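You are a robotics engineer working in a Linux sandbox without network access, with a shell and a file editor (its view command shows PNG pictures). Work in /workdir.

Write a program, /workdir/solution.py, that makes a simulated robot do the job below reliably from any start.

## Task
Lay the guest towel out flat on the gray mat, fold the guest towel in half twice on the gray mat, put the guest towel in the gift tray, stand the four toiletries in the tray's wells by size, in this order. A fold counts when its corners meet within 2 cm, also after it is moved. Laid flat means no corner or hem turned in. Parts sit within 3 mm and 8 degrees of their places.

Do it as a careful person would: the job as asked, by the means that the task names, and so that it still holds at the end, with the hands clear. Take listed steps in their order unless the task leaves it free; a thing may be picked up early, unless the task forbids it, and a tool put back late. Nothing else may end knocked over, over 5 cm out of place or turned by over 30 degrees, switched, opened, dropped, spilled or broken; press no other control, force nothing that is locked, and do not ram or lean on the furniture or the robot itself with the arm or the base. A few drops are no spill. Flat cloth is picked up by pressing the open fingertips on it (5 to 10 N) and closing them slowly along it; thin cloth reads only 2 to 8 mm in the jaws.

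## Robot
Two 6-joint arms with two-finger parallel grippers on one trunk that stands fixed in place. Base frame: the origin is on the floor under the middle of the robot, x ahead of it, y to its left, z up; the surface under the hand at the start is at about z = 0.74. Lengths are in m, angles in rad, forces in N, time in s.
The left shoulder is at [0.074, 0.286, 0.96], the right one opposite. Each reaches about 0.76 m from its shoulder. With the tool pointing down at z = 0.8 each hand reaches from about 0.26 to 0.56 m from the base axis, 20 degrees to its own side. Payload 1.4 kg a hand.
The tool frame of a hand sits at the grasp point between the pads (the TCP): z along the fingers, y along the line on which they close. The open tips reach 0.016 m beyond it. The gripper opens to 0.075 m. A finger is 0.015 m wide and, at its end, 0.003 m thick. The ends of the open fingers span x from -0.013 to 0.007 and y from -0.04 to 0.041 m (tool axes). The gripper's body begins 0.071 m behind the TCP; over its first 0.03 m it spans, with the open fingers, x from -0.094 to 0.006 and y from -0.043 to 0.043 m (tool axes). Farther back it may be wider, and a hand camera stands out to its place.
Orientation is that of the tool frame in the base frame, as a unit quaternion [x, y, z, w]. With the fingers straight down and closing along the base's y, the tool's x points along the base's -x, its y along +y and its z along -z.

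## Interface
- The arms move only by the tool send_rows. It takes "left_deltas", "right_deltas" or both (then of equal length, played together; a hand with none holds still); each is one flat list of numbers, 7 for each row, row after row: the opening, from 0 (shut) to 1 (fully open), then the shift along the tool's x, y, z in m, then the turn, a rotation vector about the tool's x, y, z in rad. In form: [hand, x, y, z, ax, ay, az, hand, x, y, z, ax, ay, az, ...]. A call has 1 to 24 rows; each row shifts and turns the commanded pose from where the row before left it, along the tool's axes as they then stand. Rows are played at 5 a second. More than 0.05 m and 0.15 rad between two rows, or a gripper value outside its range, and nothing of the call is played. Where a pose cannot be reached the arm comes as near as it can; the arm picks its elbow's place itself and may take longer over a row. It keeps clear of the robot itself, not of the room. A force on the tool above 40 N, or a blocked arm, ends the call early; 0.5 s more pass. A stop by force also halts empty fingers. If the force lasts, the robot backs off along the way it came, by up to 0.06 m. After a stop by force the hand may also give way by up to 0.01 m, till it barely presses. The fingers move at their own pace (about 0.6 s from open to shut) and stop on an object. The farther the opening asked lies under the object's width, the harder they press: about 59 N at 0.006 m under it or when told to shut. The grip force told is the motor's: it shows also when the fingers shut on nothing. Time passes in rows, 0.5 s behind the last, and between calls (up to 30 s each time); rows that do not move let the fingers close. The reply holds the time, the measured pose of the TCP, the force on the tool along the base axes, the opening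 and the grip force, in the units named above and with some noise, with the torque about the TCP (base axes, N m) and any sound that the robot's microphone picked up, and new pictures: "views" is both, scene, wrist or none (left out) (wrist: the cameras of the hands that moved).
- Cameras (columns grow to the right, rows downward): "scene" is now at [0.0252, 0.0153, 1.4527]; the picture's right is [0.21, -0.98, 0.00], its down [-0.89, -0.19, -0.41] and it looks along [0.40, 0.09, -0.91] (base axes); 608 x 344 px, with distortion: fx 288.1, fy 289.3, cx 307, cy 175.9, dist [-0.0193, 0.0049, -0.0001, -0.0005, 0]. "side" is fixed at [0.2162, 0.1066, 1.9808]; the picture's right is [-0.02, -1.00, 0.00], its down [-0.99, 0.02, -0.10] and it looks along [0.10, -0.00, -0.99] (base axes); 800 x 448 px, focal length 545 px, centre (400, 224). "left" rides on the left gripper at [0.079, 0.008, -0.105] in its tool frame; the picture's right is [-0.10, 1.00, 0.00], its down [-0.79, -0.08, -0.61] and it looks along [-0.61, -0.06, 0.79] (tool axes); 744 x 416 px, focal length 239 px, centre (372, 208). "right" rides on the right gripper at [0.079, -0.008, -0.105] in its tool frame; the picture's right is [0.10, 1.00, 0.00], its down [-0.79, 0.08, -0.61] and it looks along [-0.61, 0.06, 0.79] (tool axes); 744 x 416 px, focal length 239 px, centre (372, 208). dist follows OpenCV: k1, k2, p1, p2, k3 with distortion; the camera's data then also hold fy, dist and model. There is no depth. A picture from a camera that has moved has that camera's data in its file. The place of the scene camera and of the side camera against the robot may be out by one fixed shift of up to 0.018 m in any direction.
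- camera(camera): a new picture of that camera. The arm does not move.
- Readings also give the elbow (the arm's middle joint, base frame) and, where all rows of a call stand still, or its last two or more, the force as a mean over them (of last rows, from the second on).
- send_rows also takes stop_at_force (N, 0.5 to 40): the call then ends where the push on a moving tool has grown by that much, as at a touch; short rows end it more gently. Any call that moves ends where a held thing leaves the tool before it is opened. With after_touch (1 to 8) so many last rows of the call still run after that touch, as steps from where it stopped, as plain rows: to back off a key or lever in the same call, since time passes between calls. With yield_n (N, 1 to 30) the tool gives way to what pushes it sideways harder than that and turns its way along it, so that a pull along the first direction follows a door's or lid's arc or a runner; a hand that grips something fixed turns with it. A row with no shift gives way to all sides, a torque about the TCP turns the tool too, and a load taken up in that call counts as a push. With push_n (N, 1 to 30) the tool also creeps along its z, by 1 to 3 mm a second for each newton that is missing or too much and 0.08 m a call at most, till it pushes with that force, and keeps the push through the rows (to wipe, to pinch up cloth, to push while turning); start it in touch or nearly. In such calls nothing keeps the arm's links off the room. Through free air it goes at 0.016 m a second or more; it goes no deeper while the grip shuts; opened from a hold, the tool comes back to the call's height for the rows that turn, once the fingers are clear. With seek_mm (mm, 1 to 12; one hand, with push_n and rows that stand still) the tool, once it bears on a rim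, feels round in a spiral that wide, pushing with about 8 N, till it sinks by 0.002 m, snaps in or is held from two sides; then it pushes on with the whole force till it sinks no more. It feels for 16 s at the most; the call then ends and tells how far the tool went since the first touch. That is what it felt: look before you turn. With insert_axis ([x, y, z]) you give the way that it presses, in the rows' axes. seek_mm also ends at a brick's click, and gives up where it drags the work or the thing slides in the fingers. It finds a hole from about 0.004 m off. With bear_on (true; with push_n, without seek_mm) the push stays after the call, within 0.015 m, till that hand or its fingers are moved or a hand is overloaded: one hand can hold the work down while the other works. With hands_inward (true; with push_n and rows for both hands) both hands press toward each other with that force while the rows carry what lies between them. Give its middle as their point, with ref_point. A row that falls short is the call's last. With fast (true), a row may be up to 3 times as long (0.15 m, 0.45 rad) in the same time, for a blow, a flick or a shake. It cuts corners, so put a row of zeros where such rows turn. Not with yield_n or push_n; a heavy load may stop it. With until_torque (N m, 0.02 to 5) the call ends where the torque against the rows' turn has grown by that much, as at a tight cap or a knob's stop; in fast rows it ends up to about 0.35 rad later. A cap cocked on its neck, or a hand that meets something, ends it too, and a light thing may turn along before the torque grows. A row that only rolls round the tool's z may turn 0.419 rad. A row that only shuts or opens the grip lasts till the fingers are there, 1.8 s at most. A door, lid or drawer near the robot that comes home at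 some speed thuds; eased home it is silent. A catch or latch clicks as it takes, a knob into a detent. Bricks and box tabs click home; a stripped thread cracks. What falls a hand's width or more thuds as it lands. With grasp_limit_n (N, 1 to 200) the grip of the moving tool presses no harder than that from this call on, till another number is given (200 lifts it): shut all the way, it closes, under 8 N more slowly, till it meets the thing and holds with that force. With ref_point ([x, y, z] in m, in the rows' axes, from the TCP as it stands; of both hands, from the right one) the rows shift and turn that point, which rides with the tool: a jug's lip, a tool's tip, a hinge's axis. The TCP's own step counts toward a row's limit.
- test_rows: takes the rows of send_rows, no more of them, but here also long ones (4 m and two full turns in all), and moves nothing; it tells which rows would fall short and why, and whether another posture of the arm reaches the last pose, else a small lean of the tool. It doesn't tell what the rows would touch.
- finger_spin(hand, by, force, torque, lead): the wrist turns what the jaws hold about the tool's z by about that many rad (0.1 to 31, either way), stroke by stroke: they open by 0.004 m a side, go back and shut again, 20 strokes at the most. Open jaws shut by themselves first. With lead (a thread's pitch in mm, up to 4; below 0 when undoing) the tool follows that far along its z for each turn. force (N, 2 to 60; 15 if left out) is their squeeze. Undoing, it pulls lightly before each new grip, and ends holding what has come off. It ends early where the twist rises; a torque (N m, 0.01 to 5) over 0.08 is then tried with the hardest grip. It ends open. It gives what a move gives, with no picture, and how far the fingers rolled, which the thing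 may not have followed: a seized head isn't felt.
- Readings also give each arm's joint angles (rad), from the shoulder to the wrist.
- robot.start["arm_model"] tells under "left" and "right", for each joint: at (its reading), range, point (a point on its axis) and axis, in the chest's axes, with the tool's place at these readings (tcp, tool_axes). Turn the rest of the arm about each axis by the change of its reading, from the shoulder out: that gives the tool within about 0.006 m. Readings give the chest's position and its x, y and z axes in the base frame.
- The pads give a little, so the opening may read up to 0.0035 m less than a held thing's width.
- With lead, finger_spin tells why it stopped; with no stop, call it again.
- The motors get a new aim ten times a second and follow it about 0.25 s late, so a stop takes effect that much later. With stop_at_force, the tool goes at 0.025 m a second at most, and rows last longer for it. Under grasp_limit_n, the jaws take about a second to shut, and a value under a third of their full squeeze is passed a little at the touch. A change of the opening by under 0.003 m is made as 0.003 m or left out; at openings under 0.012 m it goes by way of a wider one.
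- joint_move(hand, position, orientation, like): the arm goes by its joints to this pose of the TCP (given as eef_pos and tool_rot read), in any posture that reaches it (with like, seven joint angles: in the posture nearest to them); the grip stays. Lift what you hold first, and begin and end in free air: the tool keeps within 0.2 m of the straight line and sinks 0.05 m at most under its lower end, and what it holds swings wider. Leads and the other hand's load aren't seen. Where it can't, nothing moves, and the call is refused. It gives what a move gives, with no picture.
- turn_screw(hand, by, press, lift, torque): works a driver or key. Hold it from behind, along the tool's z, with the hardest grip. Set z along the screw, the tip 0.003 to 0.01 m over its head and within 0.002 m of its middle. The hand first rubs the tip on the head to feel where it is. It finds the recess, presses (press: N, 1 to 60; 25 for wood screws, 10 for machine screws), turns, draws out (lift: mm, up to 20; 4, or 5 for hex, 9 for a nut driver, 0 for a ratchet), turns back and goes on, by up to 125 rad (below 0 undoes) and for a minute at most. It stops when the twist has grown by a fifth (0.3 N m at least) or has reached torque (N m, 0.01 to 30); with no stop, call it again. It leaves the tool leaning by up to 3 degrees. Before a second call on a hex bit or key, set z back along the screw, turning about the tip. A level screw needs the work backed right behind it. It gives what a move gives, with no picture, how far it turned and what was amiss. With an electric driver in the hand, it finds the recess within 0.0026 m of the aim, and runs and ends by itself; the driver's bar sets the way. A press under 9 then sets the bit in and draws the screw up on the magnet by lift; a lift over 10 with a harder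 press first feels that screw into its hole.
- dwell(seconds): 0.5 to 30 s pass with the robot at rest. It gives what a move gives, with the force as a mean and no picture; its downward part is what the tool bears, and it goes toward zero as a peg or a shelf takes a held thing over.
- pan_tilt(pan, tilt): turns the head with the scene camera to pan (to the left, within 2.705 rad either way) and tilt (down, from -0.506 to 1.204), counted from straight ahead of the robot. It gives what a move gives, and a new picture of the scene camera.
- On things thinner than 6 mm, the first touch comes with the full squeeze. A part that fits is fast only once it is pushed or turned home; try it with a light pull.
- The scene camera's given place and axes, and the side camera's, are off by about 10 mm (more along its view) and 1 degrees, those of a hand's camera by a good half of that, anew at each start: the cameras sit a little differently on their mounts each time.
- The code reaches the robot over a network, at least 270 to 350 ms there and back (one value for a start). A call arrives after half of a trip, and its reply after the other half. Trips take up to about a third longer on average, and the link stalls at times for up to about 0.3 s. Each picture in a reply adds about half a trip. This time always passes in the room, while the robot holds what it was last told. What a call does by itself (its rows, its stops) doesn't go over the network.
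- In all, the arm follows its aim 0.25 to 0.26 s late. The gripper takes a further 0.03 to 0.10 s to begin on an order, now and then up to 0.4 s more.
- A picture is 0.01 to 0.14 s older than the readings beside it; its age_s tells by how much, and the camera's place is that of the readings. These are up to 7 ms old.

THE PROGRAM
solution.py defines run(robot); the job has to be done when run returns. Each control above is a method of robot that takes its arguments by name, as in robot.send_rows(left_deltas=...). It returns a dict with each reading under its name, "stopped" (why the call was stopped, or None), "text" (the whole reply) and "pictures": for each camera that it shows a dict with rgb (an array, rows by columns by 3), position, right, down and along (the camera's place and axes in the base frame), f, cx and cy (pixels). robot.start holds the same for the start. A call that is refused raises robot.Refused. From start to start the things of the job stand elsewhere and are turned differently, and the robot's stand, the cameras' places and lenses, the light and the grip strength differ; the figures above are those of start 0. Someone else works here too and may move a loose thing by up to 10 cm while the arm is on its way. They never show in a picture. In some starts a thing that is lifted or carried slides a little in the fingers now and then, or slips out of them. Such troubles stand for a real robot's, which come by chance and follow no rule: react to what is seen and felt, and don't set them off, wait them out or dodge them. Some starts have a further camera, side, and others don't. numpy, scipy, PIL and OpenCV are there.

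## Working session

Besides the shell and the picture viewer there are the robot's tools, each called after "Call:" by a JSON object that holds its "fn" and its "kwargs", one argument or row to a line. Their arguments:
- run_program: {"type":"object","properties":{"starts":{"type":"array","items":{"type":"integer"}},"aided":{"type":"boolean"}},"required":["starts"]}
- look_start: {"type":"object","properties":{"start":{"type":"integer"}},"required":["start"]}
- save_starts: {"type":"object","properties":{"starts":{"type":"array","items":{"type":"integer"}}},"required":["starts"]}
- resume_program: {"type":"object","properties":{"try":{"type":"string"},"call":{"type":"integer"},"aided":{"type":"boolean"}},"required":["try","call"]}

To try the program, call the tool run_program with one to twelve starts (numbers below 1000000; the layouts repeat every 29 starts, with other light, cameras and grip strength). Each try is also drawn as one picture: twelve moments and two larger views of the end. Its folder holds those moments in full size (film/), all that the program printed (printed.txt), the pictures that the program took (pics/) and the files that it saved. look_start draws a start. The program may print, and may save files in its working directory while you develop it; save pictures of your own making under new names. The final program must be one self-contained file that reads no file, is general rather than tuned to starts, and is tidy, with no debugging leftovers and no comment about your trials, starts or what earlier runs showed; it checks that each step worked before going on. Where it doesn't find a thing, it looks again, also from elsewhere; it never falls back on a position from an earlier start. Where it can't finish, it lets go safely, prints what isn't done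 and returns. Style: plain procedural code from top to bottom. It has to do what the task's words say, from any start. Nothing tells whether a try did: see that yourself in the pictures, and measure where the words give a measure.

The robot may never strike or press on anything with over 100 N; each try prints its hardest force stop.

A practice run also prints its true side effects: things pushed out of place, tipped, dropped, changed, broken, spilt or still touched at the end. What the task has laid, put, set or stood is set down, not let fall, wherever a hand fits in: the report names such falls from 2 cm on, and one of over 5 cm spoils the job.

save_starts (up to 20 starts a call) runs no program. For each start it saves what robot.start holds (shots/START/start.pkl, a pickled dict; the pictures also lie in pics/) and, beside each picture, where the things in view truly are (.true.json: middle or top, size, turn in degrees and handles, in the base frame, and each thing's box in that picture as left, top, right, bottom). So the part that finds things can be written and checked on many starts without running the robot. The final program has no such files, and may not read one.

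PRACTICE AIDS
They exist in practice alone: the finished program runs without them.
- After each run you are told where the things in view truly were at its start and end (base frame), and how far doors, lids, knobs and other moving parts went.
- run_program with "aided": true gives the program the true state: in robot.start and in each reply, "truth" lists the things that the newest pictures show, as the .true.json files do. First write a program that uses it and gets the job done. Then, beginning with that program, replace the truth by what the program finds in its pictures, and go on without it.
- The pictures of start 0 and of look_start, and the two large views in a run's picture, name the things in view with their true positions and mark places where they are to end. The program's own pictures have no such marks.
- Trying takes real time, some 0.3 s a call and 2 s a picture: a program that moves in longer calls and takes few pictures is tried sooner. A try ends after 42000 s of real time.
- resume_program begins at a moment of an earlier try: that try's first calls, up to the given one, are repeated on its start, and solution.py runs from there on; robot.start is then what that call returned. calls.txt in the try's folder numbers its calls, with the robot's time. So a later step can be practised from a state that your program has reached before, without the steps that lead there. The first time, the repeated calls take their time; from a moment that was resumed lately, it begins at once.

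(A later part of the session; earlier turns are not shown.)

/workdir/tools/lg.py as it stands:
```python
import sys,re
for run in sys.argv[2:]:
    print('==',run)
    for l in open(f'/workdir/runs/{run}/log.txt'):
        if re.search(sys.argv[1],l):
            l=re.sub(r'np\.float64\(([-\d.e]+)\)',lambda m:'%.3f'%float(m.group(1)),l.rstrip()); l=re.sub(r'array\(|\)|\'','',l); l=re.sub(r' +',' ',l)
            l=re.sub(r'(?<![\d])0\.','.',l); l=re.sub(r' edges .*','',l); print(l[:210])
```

```bash
cd /workdir; cat src/g_towel.py src/h_cloth.py src/dev.py src/x3.py
```

```text
# ---------------------------------------------------------------- seeing the towel

LONG, SHORT, CLOTH_TOP = 0.376, 0.258, 0.745


def cloth(view):
    return ramp(-view["yellow"], 0.12, 0.22) * (view["red"] > -0.05) * ~view["hidden"]


def outline(view, centre, size, cell, z=CLOTH_TOP):
    """The rim of the largest patch of cloth around a place, anticlockwise, and which of its points are really seen."""
    grid = plan_grid(cell, centre - size, centre + size)
    pixels = project(view, at(grid, z))
    mask = grown(grown(sample(cloth(view), pixels) > 0.5, 1), -1)
    rims = cv2.findContours(mask.astype(np.uint8), cv2.RETR_EXTERNAL, cv2.CHAIN_APPROX_NONE)[0]
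    rim = max(rims, key=cv2.contourArea)[:, 0, ::-1] if rims else []
    if len(rim) * cell < 0.08:
        return None, None
    blind = sample(view["hidden"], pixels, 1.0) > 0
    blind[[0, -1]] = blind[:, [0, -1]] = True
    points, shown = grid[rim[:, 0], rim[:, 1]], ~grown(blind, 3)[rim[:, 0], rim[:, 1]]
    run = np.append(0, np.cumsum(length(np.roll(points, -1, 0) - points)))
    even = np.searchsorted(run, np.arange(0, run[-1], 0.002)) % len(points)
    points, shown = points[even], shown[even]
    return (points, shown) if area(points) > 0 else (points[::-1], shown[::-1])


def area(rim):
    return 0.5 * (left_of(rim) * np.roll(rim, -1, 0)).sum()


def tips(rim, shown):
    """The rim's pointed places: where, which way they point, and their angle."""
    span = min(16, len(rim) // 5)
    ahead, behind = unit(np.roll(rim, -span, 0) - rim), unit(np.roll(rim, span, 0) - rim)
    angle = np.arctan2((left_of(ahead) * behind).sum(1), (ahead * behind).sum(1)) % (2 * np.pi)
    sharpest = (angle == ndimage.minimum_filter1d(angle, span, mode="wrap")) & (angle < 2.3) & shown
    found = []
    for k in np.nonzero(sharpest)[0]:
        out = -unit(ahead[k] + behind[k])
        around = rim[np.arange(k - 5, k + 6) % len(rim)]
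        found.append(dict(at=around[np.argmax(around @ out)], out=out, angle=angle[k], index=k))
    return found


def tip_near(view, guess, out, z=CLOTH_TOP, within=0.035):
    """The cloth's tip that a hand camera shows near a guess, or None."""
    rim, shown = outline(view, guess, 0.09, 0.001, z)
    found = [] if rim is None else [t for t in tips(rim, shown) if length(t["at"] - guess) < within and t["out"] @ out > 0.5]
    return min(found, key=lambda t: length(t["at"] - guess) - 0.02 * (t["out"] @ out), default=None)


def towel_outline(view=None):
    view = view or look("scene")
    return outline(view, state["mat"][:2], 0.6, 0.002)


def flat_corners(rim, shown):
    """The four corners, anticlockwise, if the rim is that of the towel lying flat."""
    found = sorted(sorted(tips(rim, shown), key=lambda t: t["angle"])[:4], key=lambda t: t["index"])
    if len(found) < 4 or not shown.all():
        return None
    corners = np.array([t["at"] for t in found])
    sides = np.sort(length(corners - np.roll(corners, 1, 0)))
    square = all(abs(t["angle"] - np.pi / 2) < 0.42 for t in found)
    whole = area(rim) > 0.925 * LONG * SHORT and np.abs(sides - [SHORT, SHORT, LONG, LONG]).max() < 0.028
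    return corners if square and whole else None


def long_hems(rim, found):
    """Pairs of tips that a long hem may join, the likeliest first."""
    pairs = []
    for a in found:
        for b in found:
            span = length(b["at"] - a["at"])
            if LONG - 0.05 < span < LONG + 0.025:
                between = np.roll(rim, -a["index"], 0)[:(b["index"] - a["index"]) % len(rim)]
                bend = np.abs((between - a["at"]) @ left_of(b["at"] - a["at"]) / span).max()
                blunt = max(a["angle"], b["angle"], 1.7) - 1.7
                pairs.append((abs(span - LONG) / 0.05 + bend / 0.04 + blunt / 0.4, a, b))
    return sorted((pair for pair in pairs if pair[0] < 1.6), key=lambda pair: pair[0])

# ---------------------------------------------------------------- handling the towel

def pinch_axes(hand, spot, yaw, jaw, inward=(0.0, 0.0), play=0.5, z=MAT_TOP, without=()):
    """Axes for a pinch, and their cost: near the yaw, with both fingertips about level."""
    turns, tilts, cants = (a.ravel() for a in np.meshgrid(
        np.linspace(-play, play, 9), np.arange(-0.8, 0.81, 0.05), np.linspace(-0.16, 0.16, 5), indexing="ij"))
    forward = ray(yaw + turns)
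    leans = forward * tilts[:, None] + left_of(forward) * cants[:, None] + inward
    cost = np.abs(tilts) + 1.5 * np.abs(turns) + 3 * np.abs(cants)
    return best_axes(hand, at(spot, z + 0.003), leaned(yaw + turns, leans), cost, jaw, 0.012, without, 0.2)


def job_axes(hand, job):
    return pinch_axes(hand, job["at"] + job["offset"], job["yaw"], job["jaw"], job["inward"], job["play"])


def holding(hand):
    return grip_width(hand) > 0.0012


def tip_job(hand, tip, inset=0.026):
    """A pinch across a tip's middle line."""
    jobs = [dict(at=tip["at"], out=tip["out"], offset=-tip["out"] * inset, yaw=heading(tip["out"]) + half, jaw=0.04,
                 inward=np.zeros(2), z=CLOTH_TOP, play=0.4, aim=True) for half in (0.0, np.pi)]
    return min(jobs, key=lambda job: job_axes(hand, job)[1] + 0.3 * abs(wrap(job["yaw"] - bearing(hand, tip["at"]))))


def hem_job(corner, across, along, depth=0.025, side=0.016, jaw=0.035):
    """A pinch on a hem beside a corner; across and along point from the corner into the cloth."""
    return dict(at=np.array(corner), out=-unit(across + along), offset=across * (depth - jaw / 2) + along * side,
                yaw=heading(across) + np.pi / 2, jaw=jaw, inward=across * 0.08, z=CLOTH_TOP, play=0.5, aim=True)


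def pinch_once(jobs, push):
    axes = {h: job_axes(h, job)[0] for h, job in jobs.items()}
    hover = {h: at(job["at"] + job["offset"] + axes[h][:2, 0] * 0.02, job["z"] + 0.055) for h, job in jobs.items()}
    if not travel({h: (hover[h], aloft(h, hover[h], *yaw_and_lean(axes[h]), JAW)[0]) for h in jobs}, JAW, "wrist"):
        return
    goals, floors = {}, {}
    for hand, job in jobs.items():
        tip = tip_near(seen(hand), job["at"], job["out"], job["z"]) if job["aim"] else None
        log("servo", hand, job["at"], tip and tip["at"])
        if tip:
            job["at"] = tip["at"]
        R = job_axes(hand, job)[0]
        floors[hand] = at(job["at"] + job["offset"], job["z"] - 0.003)
        goals[hand] = floors[hand] - R[:, 2] * (TIP + 0.012 / -R[2, 2]), R
    if not move({h: [step(goals[h][0] + UP * 0.004, goals[h][1], jobs[h]["jaw"], 3)] for h in jobs}):
        return
    settle(goals, 0.002, 2)
    move({h: [step(rows=7)] for h in jobs}, push_n=push)
    log("down", {h: fingertip(h) - floors[h] for h in jobs})
    move({h: [step(jaw=0.0, rows=4)] for h in jobs}, push_n=push)
    for hand, job in jobs.items():
        job["met"], job["held_yaw"] = fingertip(hand), yaw_and_lean(measured(hand)[1])[0]
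        log("met", hand, job["met"] - floors[hand], np.round(yaw_and_lean(measured(hand)[1])[1], 2))
    move({h: [air_step(h, aimed_tip(h) + UP * 0.025, *yaw_and_lean(state["aim"][h][1]), 0.0, 2)] for h in jobs}, views="wrist")
    log("held", {h: grip_width(h) for h in jobs})


def pinch(jobs):
    """Pinch up the cloth. A job tells a tip (at, out, z), the offset from it, and the hand's yaw, jaw and lean inward.

    Returns whether all hands hold cloth; each job learns where its tip was and where the fingers met."""
    for push in (6.0, 9.0):
        empty = {h: job for h, job in jobs.items() if not ("met" in job and holding(h) and state["jaw"][h] == 0)}
        if empty:
            pinch_once(empty, push)
        for job in empty.values():
            job["offset"] = job["offset"] - job["out"] * 0.004 * ("met" in job and push == 6.0)
    return all("met" in job and holding(h) and state["jaw"][h] == 0 for h, job in jobs.items())


def let_go(hands, jaw=0.04, back=0.0):
    move({h: [step(jaw=jaw)] for h in hands})
    move({h: [air_step(h, aimed_tip(h) + UP * 0.05 + back, *yaw_and_lean(state["aim"][h][1]), jaw, 3)] for h in hands}, views="wrist")


def work_place():
    """Where the flat towel lies best for both hands: the middle of its near hem, and the heading across it."""
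    mat, best = state["mat"], (np.inf, None)
    for v in np.arange(-0.12, 0.25, 0.01):
        for u in np.arange(-MAT[0] + 0.02, MAT[0] - SHORT - 0.005, 0.01):
            pose = np.append(from_frame([u, v], mat), mat[2])
            rim = from_frame(box_points([0, -LONG / 2, 0], [SHORT, LONG / 2, 0], (9, 9, 1))[:, :2], pose)
            room = min(box_distance(in_frame(rim, p), half).min() - rounding for p, half, rounding, _ in state["solids"].values())
            corner = from_frame([0.0, -LONG / 2], pose)
            cost = 3 * length(corner - arm_base("right"))
            if room < 0.035 or rim[:, 0].min() < PLATE_EDGE + 0.085 or cost > best[0]:
                continue
            cost += max(pinch_axes("right", corner + ray(mat[2] + np.pi / 2) * shift, mat[2] + np.pi / 2, 0.04)[1] for shift in (0.0, 0.02))
            if cost < best[0]:
                best = cost, pose
    log("place", best)
    return best[1]

# ---- DEV
import os, pickle, time as _time
np.set_printoptions(precision=4,suppress=True,linewidth=200)
def startno(): return int(os.getcwd().split('start')[-1].split('_')[0])
def log(*a):
    with open('log.txt','a') as f: print(f"[{state['reply']['time_s']:.0f}]" if state else '',*a,file=f)
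class Spy:
    def __init__(s,robot):
        os.makedirs('pics',exist_ok=True); s.r=robot; s.start=robot.start; s.Refused=robot.Refused; s.seen=set(os.listdir('pics')); s.n=0; s.t0=_time.time(); s.truth=robot.start.get('truth'); s.known={}; s.note(s.truth)
        s.rec('start',{},robot.start,sorted(f for f in s.seen if f.endswith('png')))
    def note(s,t):
        for th in (t if isinstance(t,list) else t['things']) if t else []:
            if 'centre' in th: s.known[th['name']]=th
    def rec(s,name,kw,r,files):
        d={k:v for k,v in r.items() if k!='pictures'}
        d['pictures']={c:{k:v for k,v in p.items() if k!='rgb'} for c,p in (r.get('pictures') or {}).items()}
        with open('trace.pkl','ab') as f: pickle.dump(dict(n=s.n,call=name,kw=kw,reply=d,files=files,real=_time.time()-s.t0,aim=dict(state.get('aim',{})),mount=dict(state.get('mount',{})),st={k:state.get(k) for k in ('error','head','cast','mat','mount','tray','solids','things')}),f)
    def __getattr__(s,name):
        fn=getattr(s.r,name)
        def call(**kw):
            r=fn(**kw); s.n+=1
            now=set(os.listdir('pics')); files=sorted(f for f in now-s.seen if f.endswith('png')); s.seen=now
            s.rec(name,kw,r,files)
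            if r.get('truth'): s.truth=r['truth']; s.note(s.truth)
            hs=[h for h in HANDS if h+'_deltas' in kw]
            with open('log.txt','a') as f:
                print(f"  #{s.n} t={r.get('time_s')} real={_time.time()-s.t0:.0f} {name}",{k:(len(v)//7 if 'deltas' in k else v) for k,v in kw.items()},
                  *[f"{h[0]} {r[h+'_eef_pos']} F{r[h+'_ft_force']} w{r[h+'_grip_width']} g{r[h+'_finger_force']}" for h in hs if h+'_eef_pos' in r],(r.get('stopped') or '')[:90],['NOTE '+l[:170] for l in r['text'].split('\n') if 'out of reach' in l or 'leant' in l or 'sound' in l or 'thud' in l] or '',files,file=f)
            return r
        return call
def true_thing(name): return state['robot'].known.get(name)
def tw(tag=''):
    T=true_thing('guest towel')
    if T is None: log(tag,'no towel'); return state.get('T')
    c=np.array(T['own_corners']); state['T']=c
    log(tag,'TOWEL',c.tolist(),'open',T['lies_open'],'top',T['top_z'],'edges',np.round(np.linalg.norm(c-np.roll(c,-1,0),axis=1),3),'diag',np.round(np.linalg.norm(c[:2]-c[2:],axis=1),3))
    return c
def truth_solids():
    t,b=true_thing('gift tray'),true_thing('black prep board')
    if t: state['solids']['tray']=(np.array([*t['centre'][:2],np.radians(t['yaw'])]),TRAY_HALF,0,RIM)
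    state['solids']['board']=(np.array([*b['centre'][:2],np.radians(b['yaw']+90)]) if b else state['mat']+[-0.01,-0.28,0],BOARD_HALF,0,BOARD_TOP)
    for k in ['hand cream pot','bath salts tube','rose oil vial','balm stick']:
        t=true_thing(k)
        if t: state['solids'][k]=(np.array([*t['centre'][:2],0]),np.zeros(2),max(t['size'][:2])/2,t['foot_top_z'][1])
def next_job():
    import json,fcntl
    with open('/workdir/tmp/queue.json','r+') as f:
        fcntl.flock(f,fcntl.LOCK_EX); q=json.load(f); job=q.pop(0); f.seek(0); f.truncate(); json.dump(q,f)
    return job
def restore(run):
    t=state['reply']['time_s']; tr=[]
    with open(f'/workdir/runs/{run}/trace.pkl','rb') as f:
        while True:
            try: tr.append(pickle.load(f))
            except EOFError: break
    k=min(range(len(tr)-1),key=lambda k:abs((tr[k]['reply'].get('time_s') or -9)-t))
    state.update({a:b for a,b in tr[k+1]['st'].items() if b is not None}); state['aim']=tr[k+1]['aim']
    state['sent']={h:reading_for(h,*state['aim'][h]) for h in HANDS}
    state['jaw']={h:(0.0 if grip_width(h)<0.015 else min(grip_width(h),JAW)) for h in HANDS}
    for e in tr[:k+1]: state['robot'].note(e['reply'].get('truth'))
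    log('restored',run,tr[k]['n'],t,tr[k]['reply']['time_s'])
def play(legs,**k):
    return move({h:[l[h] for l in legs] for h in legs[0]},**k)

def grip_axes(yaw,cant,tilt):
    return turn(at(ray(yaw),0.0)*cant)@tool_axes(yaw)@turn([0.0,-tilt,0.0])
def best_tilt(hand,poses):
    best=-np.inf,0.0
    for tilt in sorted(np.arange(-0.9,0.91,0.05),key=abs):
        fit=0.0
        for tip,yaw,cant,jaw in poses:
            R=grip_axes(yaw,cant,tilt); p=tip-R[:,2]*TIP; pts=hand_points(hand,jaw)
            fit=min(fit,reach_margin(hand,p,R)/0.15-1,(clearance(p+pts@R.T)-np.minimum(0.008,(TIP-pts[:,2])*0.1)).min()/0.008)
        if fit>best[0]+0.02: best=fit,tilt
    log('tilt',best); return best[1]
def clamp(hand,edge_at,inward,yaw,tilt,h,depth=0.032,jaw=0.04,c1=0.45,push=3.0):
    def pose(j,up=0.0):
        c=min(np.arcsin(min(h/j,1)),c1)
        return at(edge_at+inward*(depth-j*np.cos(c)/2),MAT_TOP+h/2+0.007*abs(np.sin(tilt))+up),grip_axes(yaw,c*np.sign(inward@left_of(ray(yaw))),tilt)
    tip,R=pose(jaw,0.05); travel({hand:(tip,R)},JAW,'wrist')
    tip,R=pose(jaw,0.012); move({hand:[tip_step(tip,R,jaw,3)]}); settle({hand:tip_step(tip,R)[:2]},0.002,1)
    move({hand:[step(rows=8)]},push_n=push,views='wrist')
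    base=aimed_tip(hand)-pose(jaw)[0]; log('down',base); base[2]-=0.002
    path=[tip_step(pose(j)[0]+base,pose(j)[1],j) for j in np.arange(jaw,0.0125,-0.004)]
    move({hand:path},views='wrist'); log('closing',fingertip(hand)-pose(grip_width(hand))[0],yaw_and_lean(measured(hand)[1]))
    tip,R=pose(0.008)
    move({hand:[tip_step(tip+base+UP*0.0003*k,R,0.0) for k in range(4)]},views='wrist'); log('closed',fingertip(hand)-tip,yaw_and_lean(measured(hand)[1]))
def release(hand,away,jaw=0.02):
    R=state['aim'][hand][1]; a=aimed_tip(hand)
    move({hand:[tip_step(a+at(away*0.005,0),R,jaw),tip_step(a+at(away*0.01,0.002),R,rows=2),tip_step(a+at(away*0.035,0.015),R,rows=3),tip_step(a+at(away*0.04,0.06),R,rows=2)]},views='wrist')
def run(robot):
    robot=Spy(robot); begin(robot); job=next_job(); restore(job['run']); log(job); print(job)
    look('scene'); c=tw('start'); hand='left'; fake='fake' in os.getcwd()
    w=unit(c[0,:2]-c[3,:2]); u=-left_of(w); yaw=heading(u)
    by=(c[3]-c[2])[:2]; e=c[2,:2]-u*0.018
    tilt=best_tilt(hand,[(at(e,0.747),yaw,0.2,0.008),(at(e+by,0.78),yaw,0.2,0.02)])
    clamp(hand,e,w,yaw,tilt,0.002,0.026,0.036,0.2)
    a=fingertip(hand); R=state['aim'][hand][1]
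    move({hand:[tip_step(a+UP*0.025,R,rows=2)]},views='wrist'); c1=tw('up'); b=at(e+w*0.026+(c1[3]-c[2])[:2],0.755)
    move({hand:[tip_step(b+UP*0.015,R,rows=3),tip_step(b,R,rows=2)]}); settle({hand:tip_step(b,R)[:2]},0.002,1,'wrist'); tw('there')
    release(hand,-w*0.5); c=tw('adjusted')
    if length(c[2]-c[3])>0.06 or length(c[0]-c[1])>0.03: return
    side=0.04; depth=0.032
    b=(c[3,:2]+c[2,:2])/2+w*(depth-0.004)-u*side
    tilt=best_tilt(hand,[(at(c[0,:2]-u*side,0.747),yaw,-0.45,0.008),(at(b,0.765),yaw,0.5,0.022),(at(b-w*0.03,0.8),yaw,0.5,0.022)])
    clamp(hand,c[0,:2]-u*side,-w,yaw,tilt,0.0055)
    a=fingertip(hand)[:2]
    move({hand:[tip_step(at(a+(b-a)*t,z),grip_axes(yaw,l,tilt)) for t,z,l in((0.03,0.785,-0.45),(0.14,0.83,-0.35),(0.32,0.87,-0.1),(0.55,0.88,0.1),(0.8,0.83,0.3))]},speed=0.03,views='both'); c=tw('over2')
    if c[:2,2].min()<0.79 and not fake: return
    b=(c[3,:2]+c[2,:2])/2+w*(depth-0.004)-u*side
    goal=tip_step(at(b,0.765),grip_axes(yaw,0.5,tilt))[:2]
    move({hand:[step(*goal,rows=4)]}); settle({hand:goal},0.002,1,'wrist'); tw('folded2'); log('tip',fingertip(hand)-at(b,0.765))
    release(hand,-w); c=tw('fold2')
    move({hand:[air_step(hand,at(c[:,:2].mean(0)+w*0.02-u*0.03,0.83),1.2,jaw=JAW),step(rows=3)]},speed=0.08,views='both'); c=tw('fold2b')
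    m=c[np.argmin(c[:,:2]@w),:2]; m=m+u*((c[:,:2].mean(0)-m)@u)
    t=state['solids']['tray'][0]; centre=from_frame([-0.036,0],t); v=left_of(ray(t[2])); v=v*np.sign(v@(centre-arm_base(hand)))
    y2=heading(v)-np.pi/2; centre=centre-ray(y2)*-0.015
    tilt=best_tilt(hand,[(at(m-u*0.05+w*0.03,0.75),yaw,0.45,0.008),(at(centre+v*0.085,0.96),y2,0.4,0.008),(at(centre-v*0.065,0.78),y2,0.5,0.026)])
    clamp(hand,m-u*0.05,w,yaw,tilt,0.011,0.04,0.052,0.45)
    a=fingertip(hand)[:2]
    move({hand:[tip_step(at(a+w*s,z),grip_axes(yaw,l,tilt)) for s,z,l in((0.005,0.79,0.45),(0.04,0.86,0.35),(0.1,0.93,0.15),(0.12,0.97,0))]},speed=0.03,views='both'); c=tw('lifted')
    if c[:,2].min()<0.85 and not fake: return
    move({hand:[tip_step(at(centre+v*0.085,0.96),grip_axes(y2,0.4,tilt)),step(rows=3)]},speed=0.04,views='both'); tw('hung')
    move({hand:[tip_step(at(centre+v*s,z),grip_axes(y2,l,tilt)) for s,z,l in((0.075,0.92,0.4),(0.02,0.86,0.4),(-0.03,0.81,0.45),(-0.06,0.775,0.5))]},speed=0.025,views='both'); tw('laid')
    release(hand,-v*0.7,0.026); tw('in')
    park([hand]); look('scene'); c=tw('end'); print(c)
```

Call:
{"fn": "resume_program", "kwargs": {
  "try": "008_start0",
  "call": 87,
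  "aided": true
}}

```text
start 0: the program ran to its end; ended at 284 s after 29 calls; force stops 0; side effects: guest towel is still touched; picture: runs/013_start0/film.png
truly, at the start (base frame, m): guest towel middle [0.393, 0.382, 0.761], its own corners [[0.353, 0.488, 0.743], [0.325, 0.331, 0.743], [0.294, 0.279, 0.743], [0.407, 0.476, 0.787]], 31% lying open; gray mat top [0.371, 0.19, 0.74], turned -90.0 degrees; gift tray top [0.401, -0.074, 0.755], turned -90.0 degrees; gift tray middle [0.401, -0.11, 0.762], turned -90.0 degrees; hand cream pot middle [0.233, -0.092, 0.774], turned -90.0 degrees; rose oil vial middle [0.233, -0.218, 0.785], turned -90.0 degrees; bath salts tube middle [0.244, -0.005, 0.779], turned 74.0 degrees; balm stick middle [0.233, -0.16, 0.783], turned -90.0 degrees; black prep board middle [0.361, -0.11, 0.745], turned -90.0 degrees
truly, at the end (base frame, m): guest towel middle [0.436, 0.231, 0.856], its own corners [[0.548, 0.209, 0.811], [0.493, 0.245, 0.942], [0.47, 0.192, 0.962], [0.508, 0.19, 0.882]], 13% lying open; gray mat top [0.371, 0.19, 0.74], turned -90.0 degrees; gift tray top [0.401, -0.074, 0.755], turned -90.0 degrees; gift tray middle [0.401, -0.11, 0.762], turned -90.0 degrees; hand cream pot middle [0.233, -0.092, 0.774], turned -90.0 degrees; rose oil vial middle [0.233, -0.218, 0.785], turned -90.0 degrees; bath salts tube middle [0.244, -0.005, 0.779], turned 74.0 degrees; balm stick middle [0.233, -0.16, 0.783], turned -90.0 degrees; black prep board middle [0.361, -0.11, 0.745], turned -90.0 degrees
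{'run': '008_start0'}
```

```bash
cd /workdir; python tools/lg.py . 013_start0 | cut -c1-260
```

```text
== 013_start0
[223] restored 008_start0 87 223.0 223.0
[223] {run: 008_start0}
 #1 t=None real=2 camera {camera: scene} [115_scene.png]
[223] start TOWEL [[.455, .454, .746], [.447, .447, .754], [.521, .115, .747], [.495, .082, .743]] open .5 top .767
[223] tilt (.0, .150
 #2 t=226.7 real=8 send_rows {left_deltas: 11, fast: True, views: wrist} l [.4981, .1238, .8133] F[-.7, -.3, 1.9] w.075 g.1 [116_left.png]
 #3 t=228.4 real=11 send_rows {left_deltas: 3} l [.4985, .1238, .7726] F[.7, .6, 3.6] w.036 g.1 []
 #4 t=229.4 real=15 send_rows {left_deltas: 1} l [.5018, .1191, .7711] F[-10.0, 4.2, 2.4] w.036 g.0 []
 #5 t=231.9 real=25 send_rows {push_n: 3.0, left_deltas: 8, views: wrist} l [.5019, .1204, .7626] F[-10.7, 3.6, 2.5] w.036 g.2 [119_left.png]
[232] down [.0022 .0006 .002 ]
 #6 t=234.1 real=36 send_rows {left_deltas: 6, views: wrist} l [.504, .1271, .7621] F[-10.5, 3.5, 4.3] w.0143 g.0 [120_left.png]
[234] closing [ .0052 -.003 .0012] (.10255383126387942, [.1372, .1088]
 #7 t=236.0 real=45 send_rows {left_deltas: 4, views: wrist} l [.5051, .1299, .763] F[-7.6, 3.0, 4.3] w.0034 g17.7 [121_left.png]
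[236] closed [ .0065 -.0019 .0016] (.08732219984352513, [.136 , .1907]
 #8 t=237.4 real=53 send_rows {left_deltas: 2, views: wrist} l [.509, .1287, .7832] F[-4.5, 1.6, -.8] w.0034 g17.1 [123_left.png]
[237] up TOWEL [[.455, .454, .746], [.447, .447, .754], [.525, .135, .764], [.498, .083, .743]] open .5 top .779
 #9 t=239.4 real=64 send_rows {left_deltas: 5} l [.4761, .1043, .7729] F[1.7, -1.2, 2.5] w.0034 g17.7 []
 #10 t=240.5 real=72 send_rows {left_deltas: 1, views: wrist} l [.4752, .1048, .7701] F[6.2, -3.0, -.1] w.0034 g17.4 [125_left.png]
[240] there TOWEL [[.455, .454, .746], [.447, .447, .754], [.491, .111, .751], [.499, .081, .743]] open .5 top .771
 #11 t=243.2 real=85 send_rows {left_deltas: 8, views: wrist} l [.4831, .0837, .8274] F[1.7, .3, -2.1] w.0204 g.1 [126_left.png]
[243] adjusted TOWEL [[.455, .454, .746], [.447, .447, .754], [.491, .092, .757], [.499, .082, .743]] open .5 top .773
[243] tilt (.0, .300
 #12 t=246.4 real=91 send_rows {left_deltas: 10, fast: True, views: wrist} l [.4068, .4407, .8069] F[-.9, -.6, 2.6] w.075 g.1 [127_left.png]
 #13 t=248.0 real=94 send_rows {left_deltas: 3} l [.4079, .4422, .7697] F[.5, .0, 3.0] w.0403 g.1 []
 #14 t=250.4 real=108 send_rows {push_n: 3.0, left_deltas: 8, views: wrist} l [.4096, .442, .7617] F[-6.0, -2.1, 3.5] w.0403 g.1 [129_left.png]
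[250] down [.002 .0004 .0023]
 #15 t=252.8 real=133 send_rows {left_deltas: 7, views: wrist} l [.4164, .4367, .7579] F[-5.2, -1.6, 5.7] w.0147 g3.9 [131_left.png]
[253] closing [.0081 .0057 .0009] (.16717718725763772, [ .3497, -.2811]
 #16 t=254.6 real=154 send_rows {left_deltas: 4, views: wrist} l [.4192, .4322, .7577] F[-3.2, -1.4, 5.4] w.0057 g44.5 [132_left.png]
[255] closed [.0111 .0032 .0024] (.1787519436689319, [ .3789, -.3929]
 #17 t=258.4 real=187 send_rows {left_deltas: 14, views: both} l [.4471, .1657, .8471] F[-6.7, 4.8, .1] w.0029 g58.9 [133_left.png, 133_scene.png]
[258] over2 TOWEL [[.486, .179, .828], [.482, .168, .839], [.491, .093, .757], [.499, .082, .743]] open .29 top .846
 #18 t=260.4 real=204 send_rows {left_deltas: 4} l [.4541, .099, .7823] F[-6.2, 5.9, 2.1] w.0028 g59.2 []
 #19 t=261.4 real=212 send_rows {left_deltas: 1} l [.4491, .1018, .7819] F[1.9, -.6, .1] w.0028 g58.8 []
 #20 t=262.4 real=220 send_rows {left_deltas: 1, views: wrist} l [.4486, .1022, .7823] F[-4.5, 5.1, .5] w.0028 g59.0 [136_left.png]
[262] folded2 TOWEL [[.486, .116, .774], [.484, .11, .772], [.493, .085, .755], [.497, .079, .743]] open .27 top .787
[262] tip [-.0005 .0005 -.0005]
 #21 t=265.1 real=234 send_rows {left_deltas: 8, views: wrist} l [.4531, .0651, .8398] F[-.6, 1.4, -1.3] w.0197 g.1 [137_left.png]
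[265] fold2 TOWEL [[.49, .111, .761], [.484, .095, .766], [.493, .083, .753], [.497, .077, .743]] open .27 top .788
 #22 t=267.5 real=241 send_rows {left_deltas: 7, fast: True, views: both} l [.4582, .1129, .842] F[8.6, -3.2, -.9] w.0746 g.0 [138_left.png, 138_scene.png]
[268] fold2b TOWEL [[.49, .111, .761], [.484, .095, .766], [.493, .083, .753], [.497, .077, .743]] open .27 top .788
[268] tilt (.0, .450
 #23 t=270.3 real=247 send_rows {left_deltas: 7, fast: True, views: wrist} l [.4313, .085, .8177] F[-.5, 1.0, 2.6] w.0746 g.1 [139_left.png]
 #24 t=271.8 real=253 send_rows {left_deltas: 3} l [.4324, .0826, .7801] F[.0, .8, 2.9] w.0517 g.2 []
 #25 t=272.9 real=263 send_rows {left_deltas: 1} l [.4352, .082, .7778] F[-6.0, 5.2, 3.6] w.0517 g.3 []
 #26 t=275.3 real=289 send_rows {push_n: 3.0, left_deltas: 8, views: wrist} l [.4383, .0847, .7712] F[-5.6, 2.1, 5.0] w.0517 g.1 [142_left.png]
[275] down [.0037 .0034 .0042]
 #27 t=278.3 real=316 send_rows {left_deltas: 10, views: wrist} l [.4437, .0959, .7689] F[4.7, -8.4, 2.2] w.0143 g1.5 [143_left.png]
[278] closing [ .0106 -.0002 .0014] (-.002785580810836521, [.4298, .4564]
 #28 t=280.1 real=335 send_rows {left_deltas: 4, views: wrist} l [.4445, .1008, .7709] F[2.2, -3.6, 3.4] w.0052 g13.2 [144_left.png]
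[280] closed [.0118 .0021 .0034] (-.0006310375038270811, [.4337, .4732]
 #29 t=283.3 real=366 send_rows {left_deltas: 11, views: both} l [.4357, .2317, .9799] F[.1, -.4, -4.1] w.0043 g8.2 [145_left.png, 145_scene.png]
[283] lifted TOWEL [[.529, .178, .812], [.497, .238, .945], [.467, .192, .962], [.507, .19, .881]] open .13 top .985
```

View /workdir/runs/013_start0/film.png

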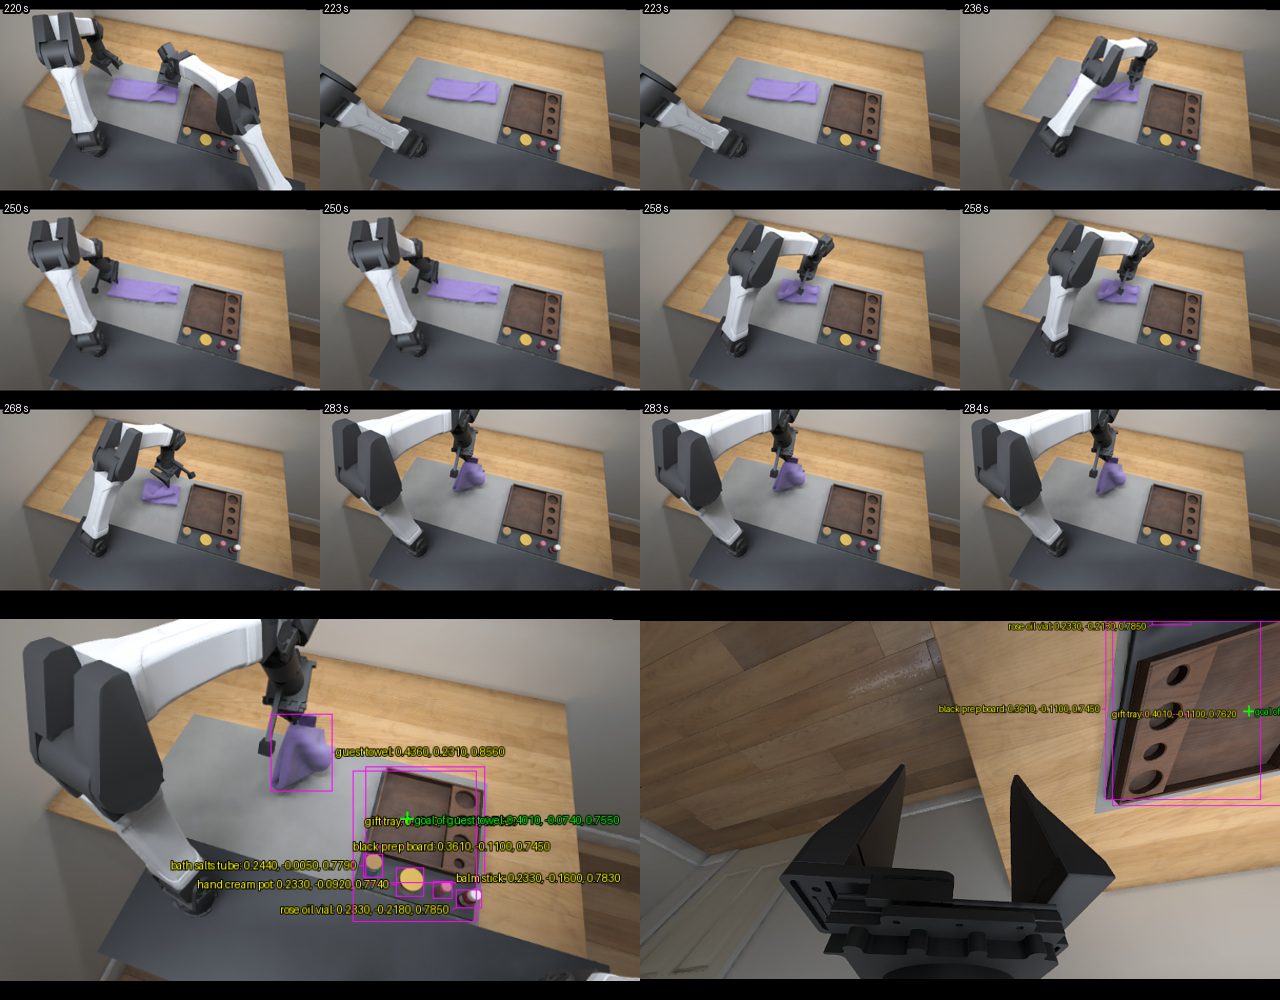

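```bash
cd /workdir; cat tools/wr.py; python tools/wr.py tmp/a.png 4 013_start0:116l,119l,121l,123l,125l,126l,127l,129l,131l,132l,133l,136l,137l,138l,139l,142l,143l,144l,145l,138s
```

```text
# wrist crops: wr.py out cols run:file,file ...
import sys; sys.path.insert(0,'/workdir/tools')
from env import *
import cv2
ims=[];labs=[]
for a in sys.argv[3:]:
    run,_,fs=a.partition(':')
    for f in fs.split(','):
        f=f[:-1].zfill(3)+'_'+{'l':'left','r':'right','s':'scene'}[f[-1]]
        im=np.array(Image.open(f'/workdir/runs/{run}/pics/{f}.png').convert('RGB'))
        im=im[::-1,::-1][110:350,222:522] if 'scene' not in f else im[60:300,150:450]
        ims.append(cv2.resize(np.ascontiguousarray(im),None,fx=1.3,fy=1.3,interpolation=cv2.INTER_CUBIC)); labs.append(run[4:]+' '+f)
montage(ims,sys.argv[1],int(sys.argv[2]),labels=labs)
```

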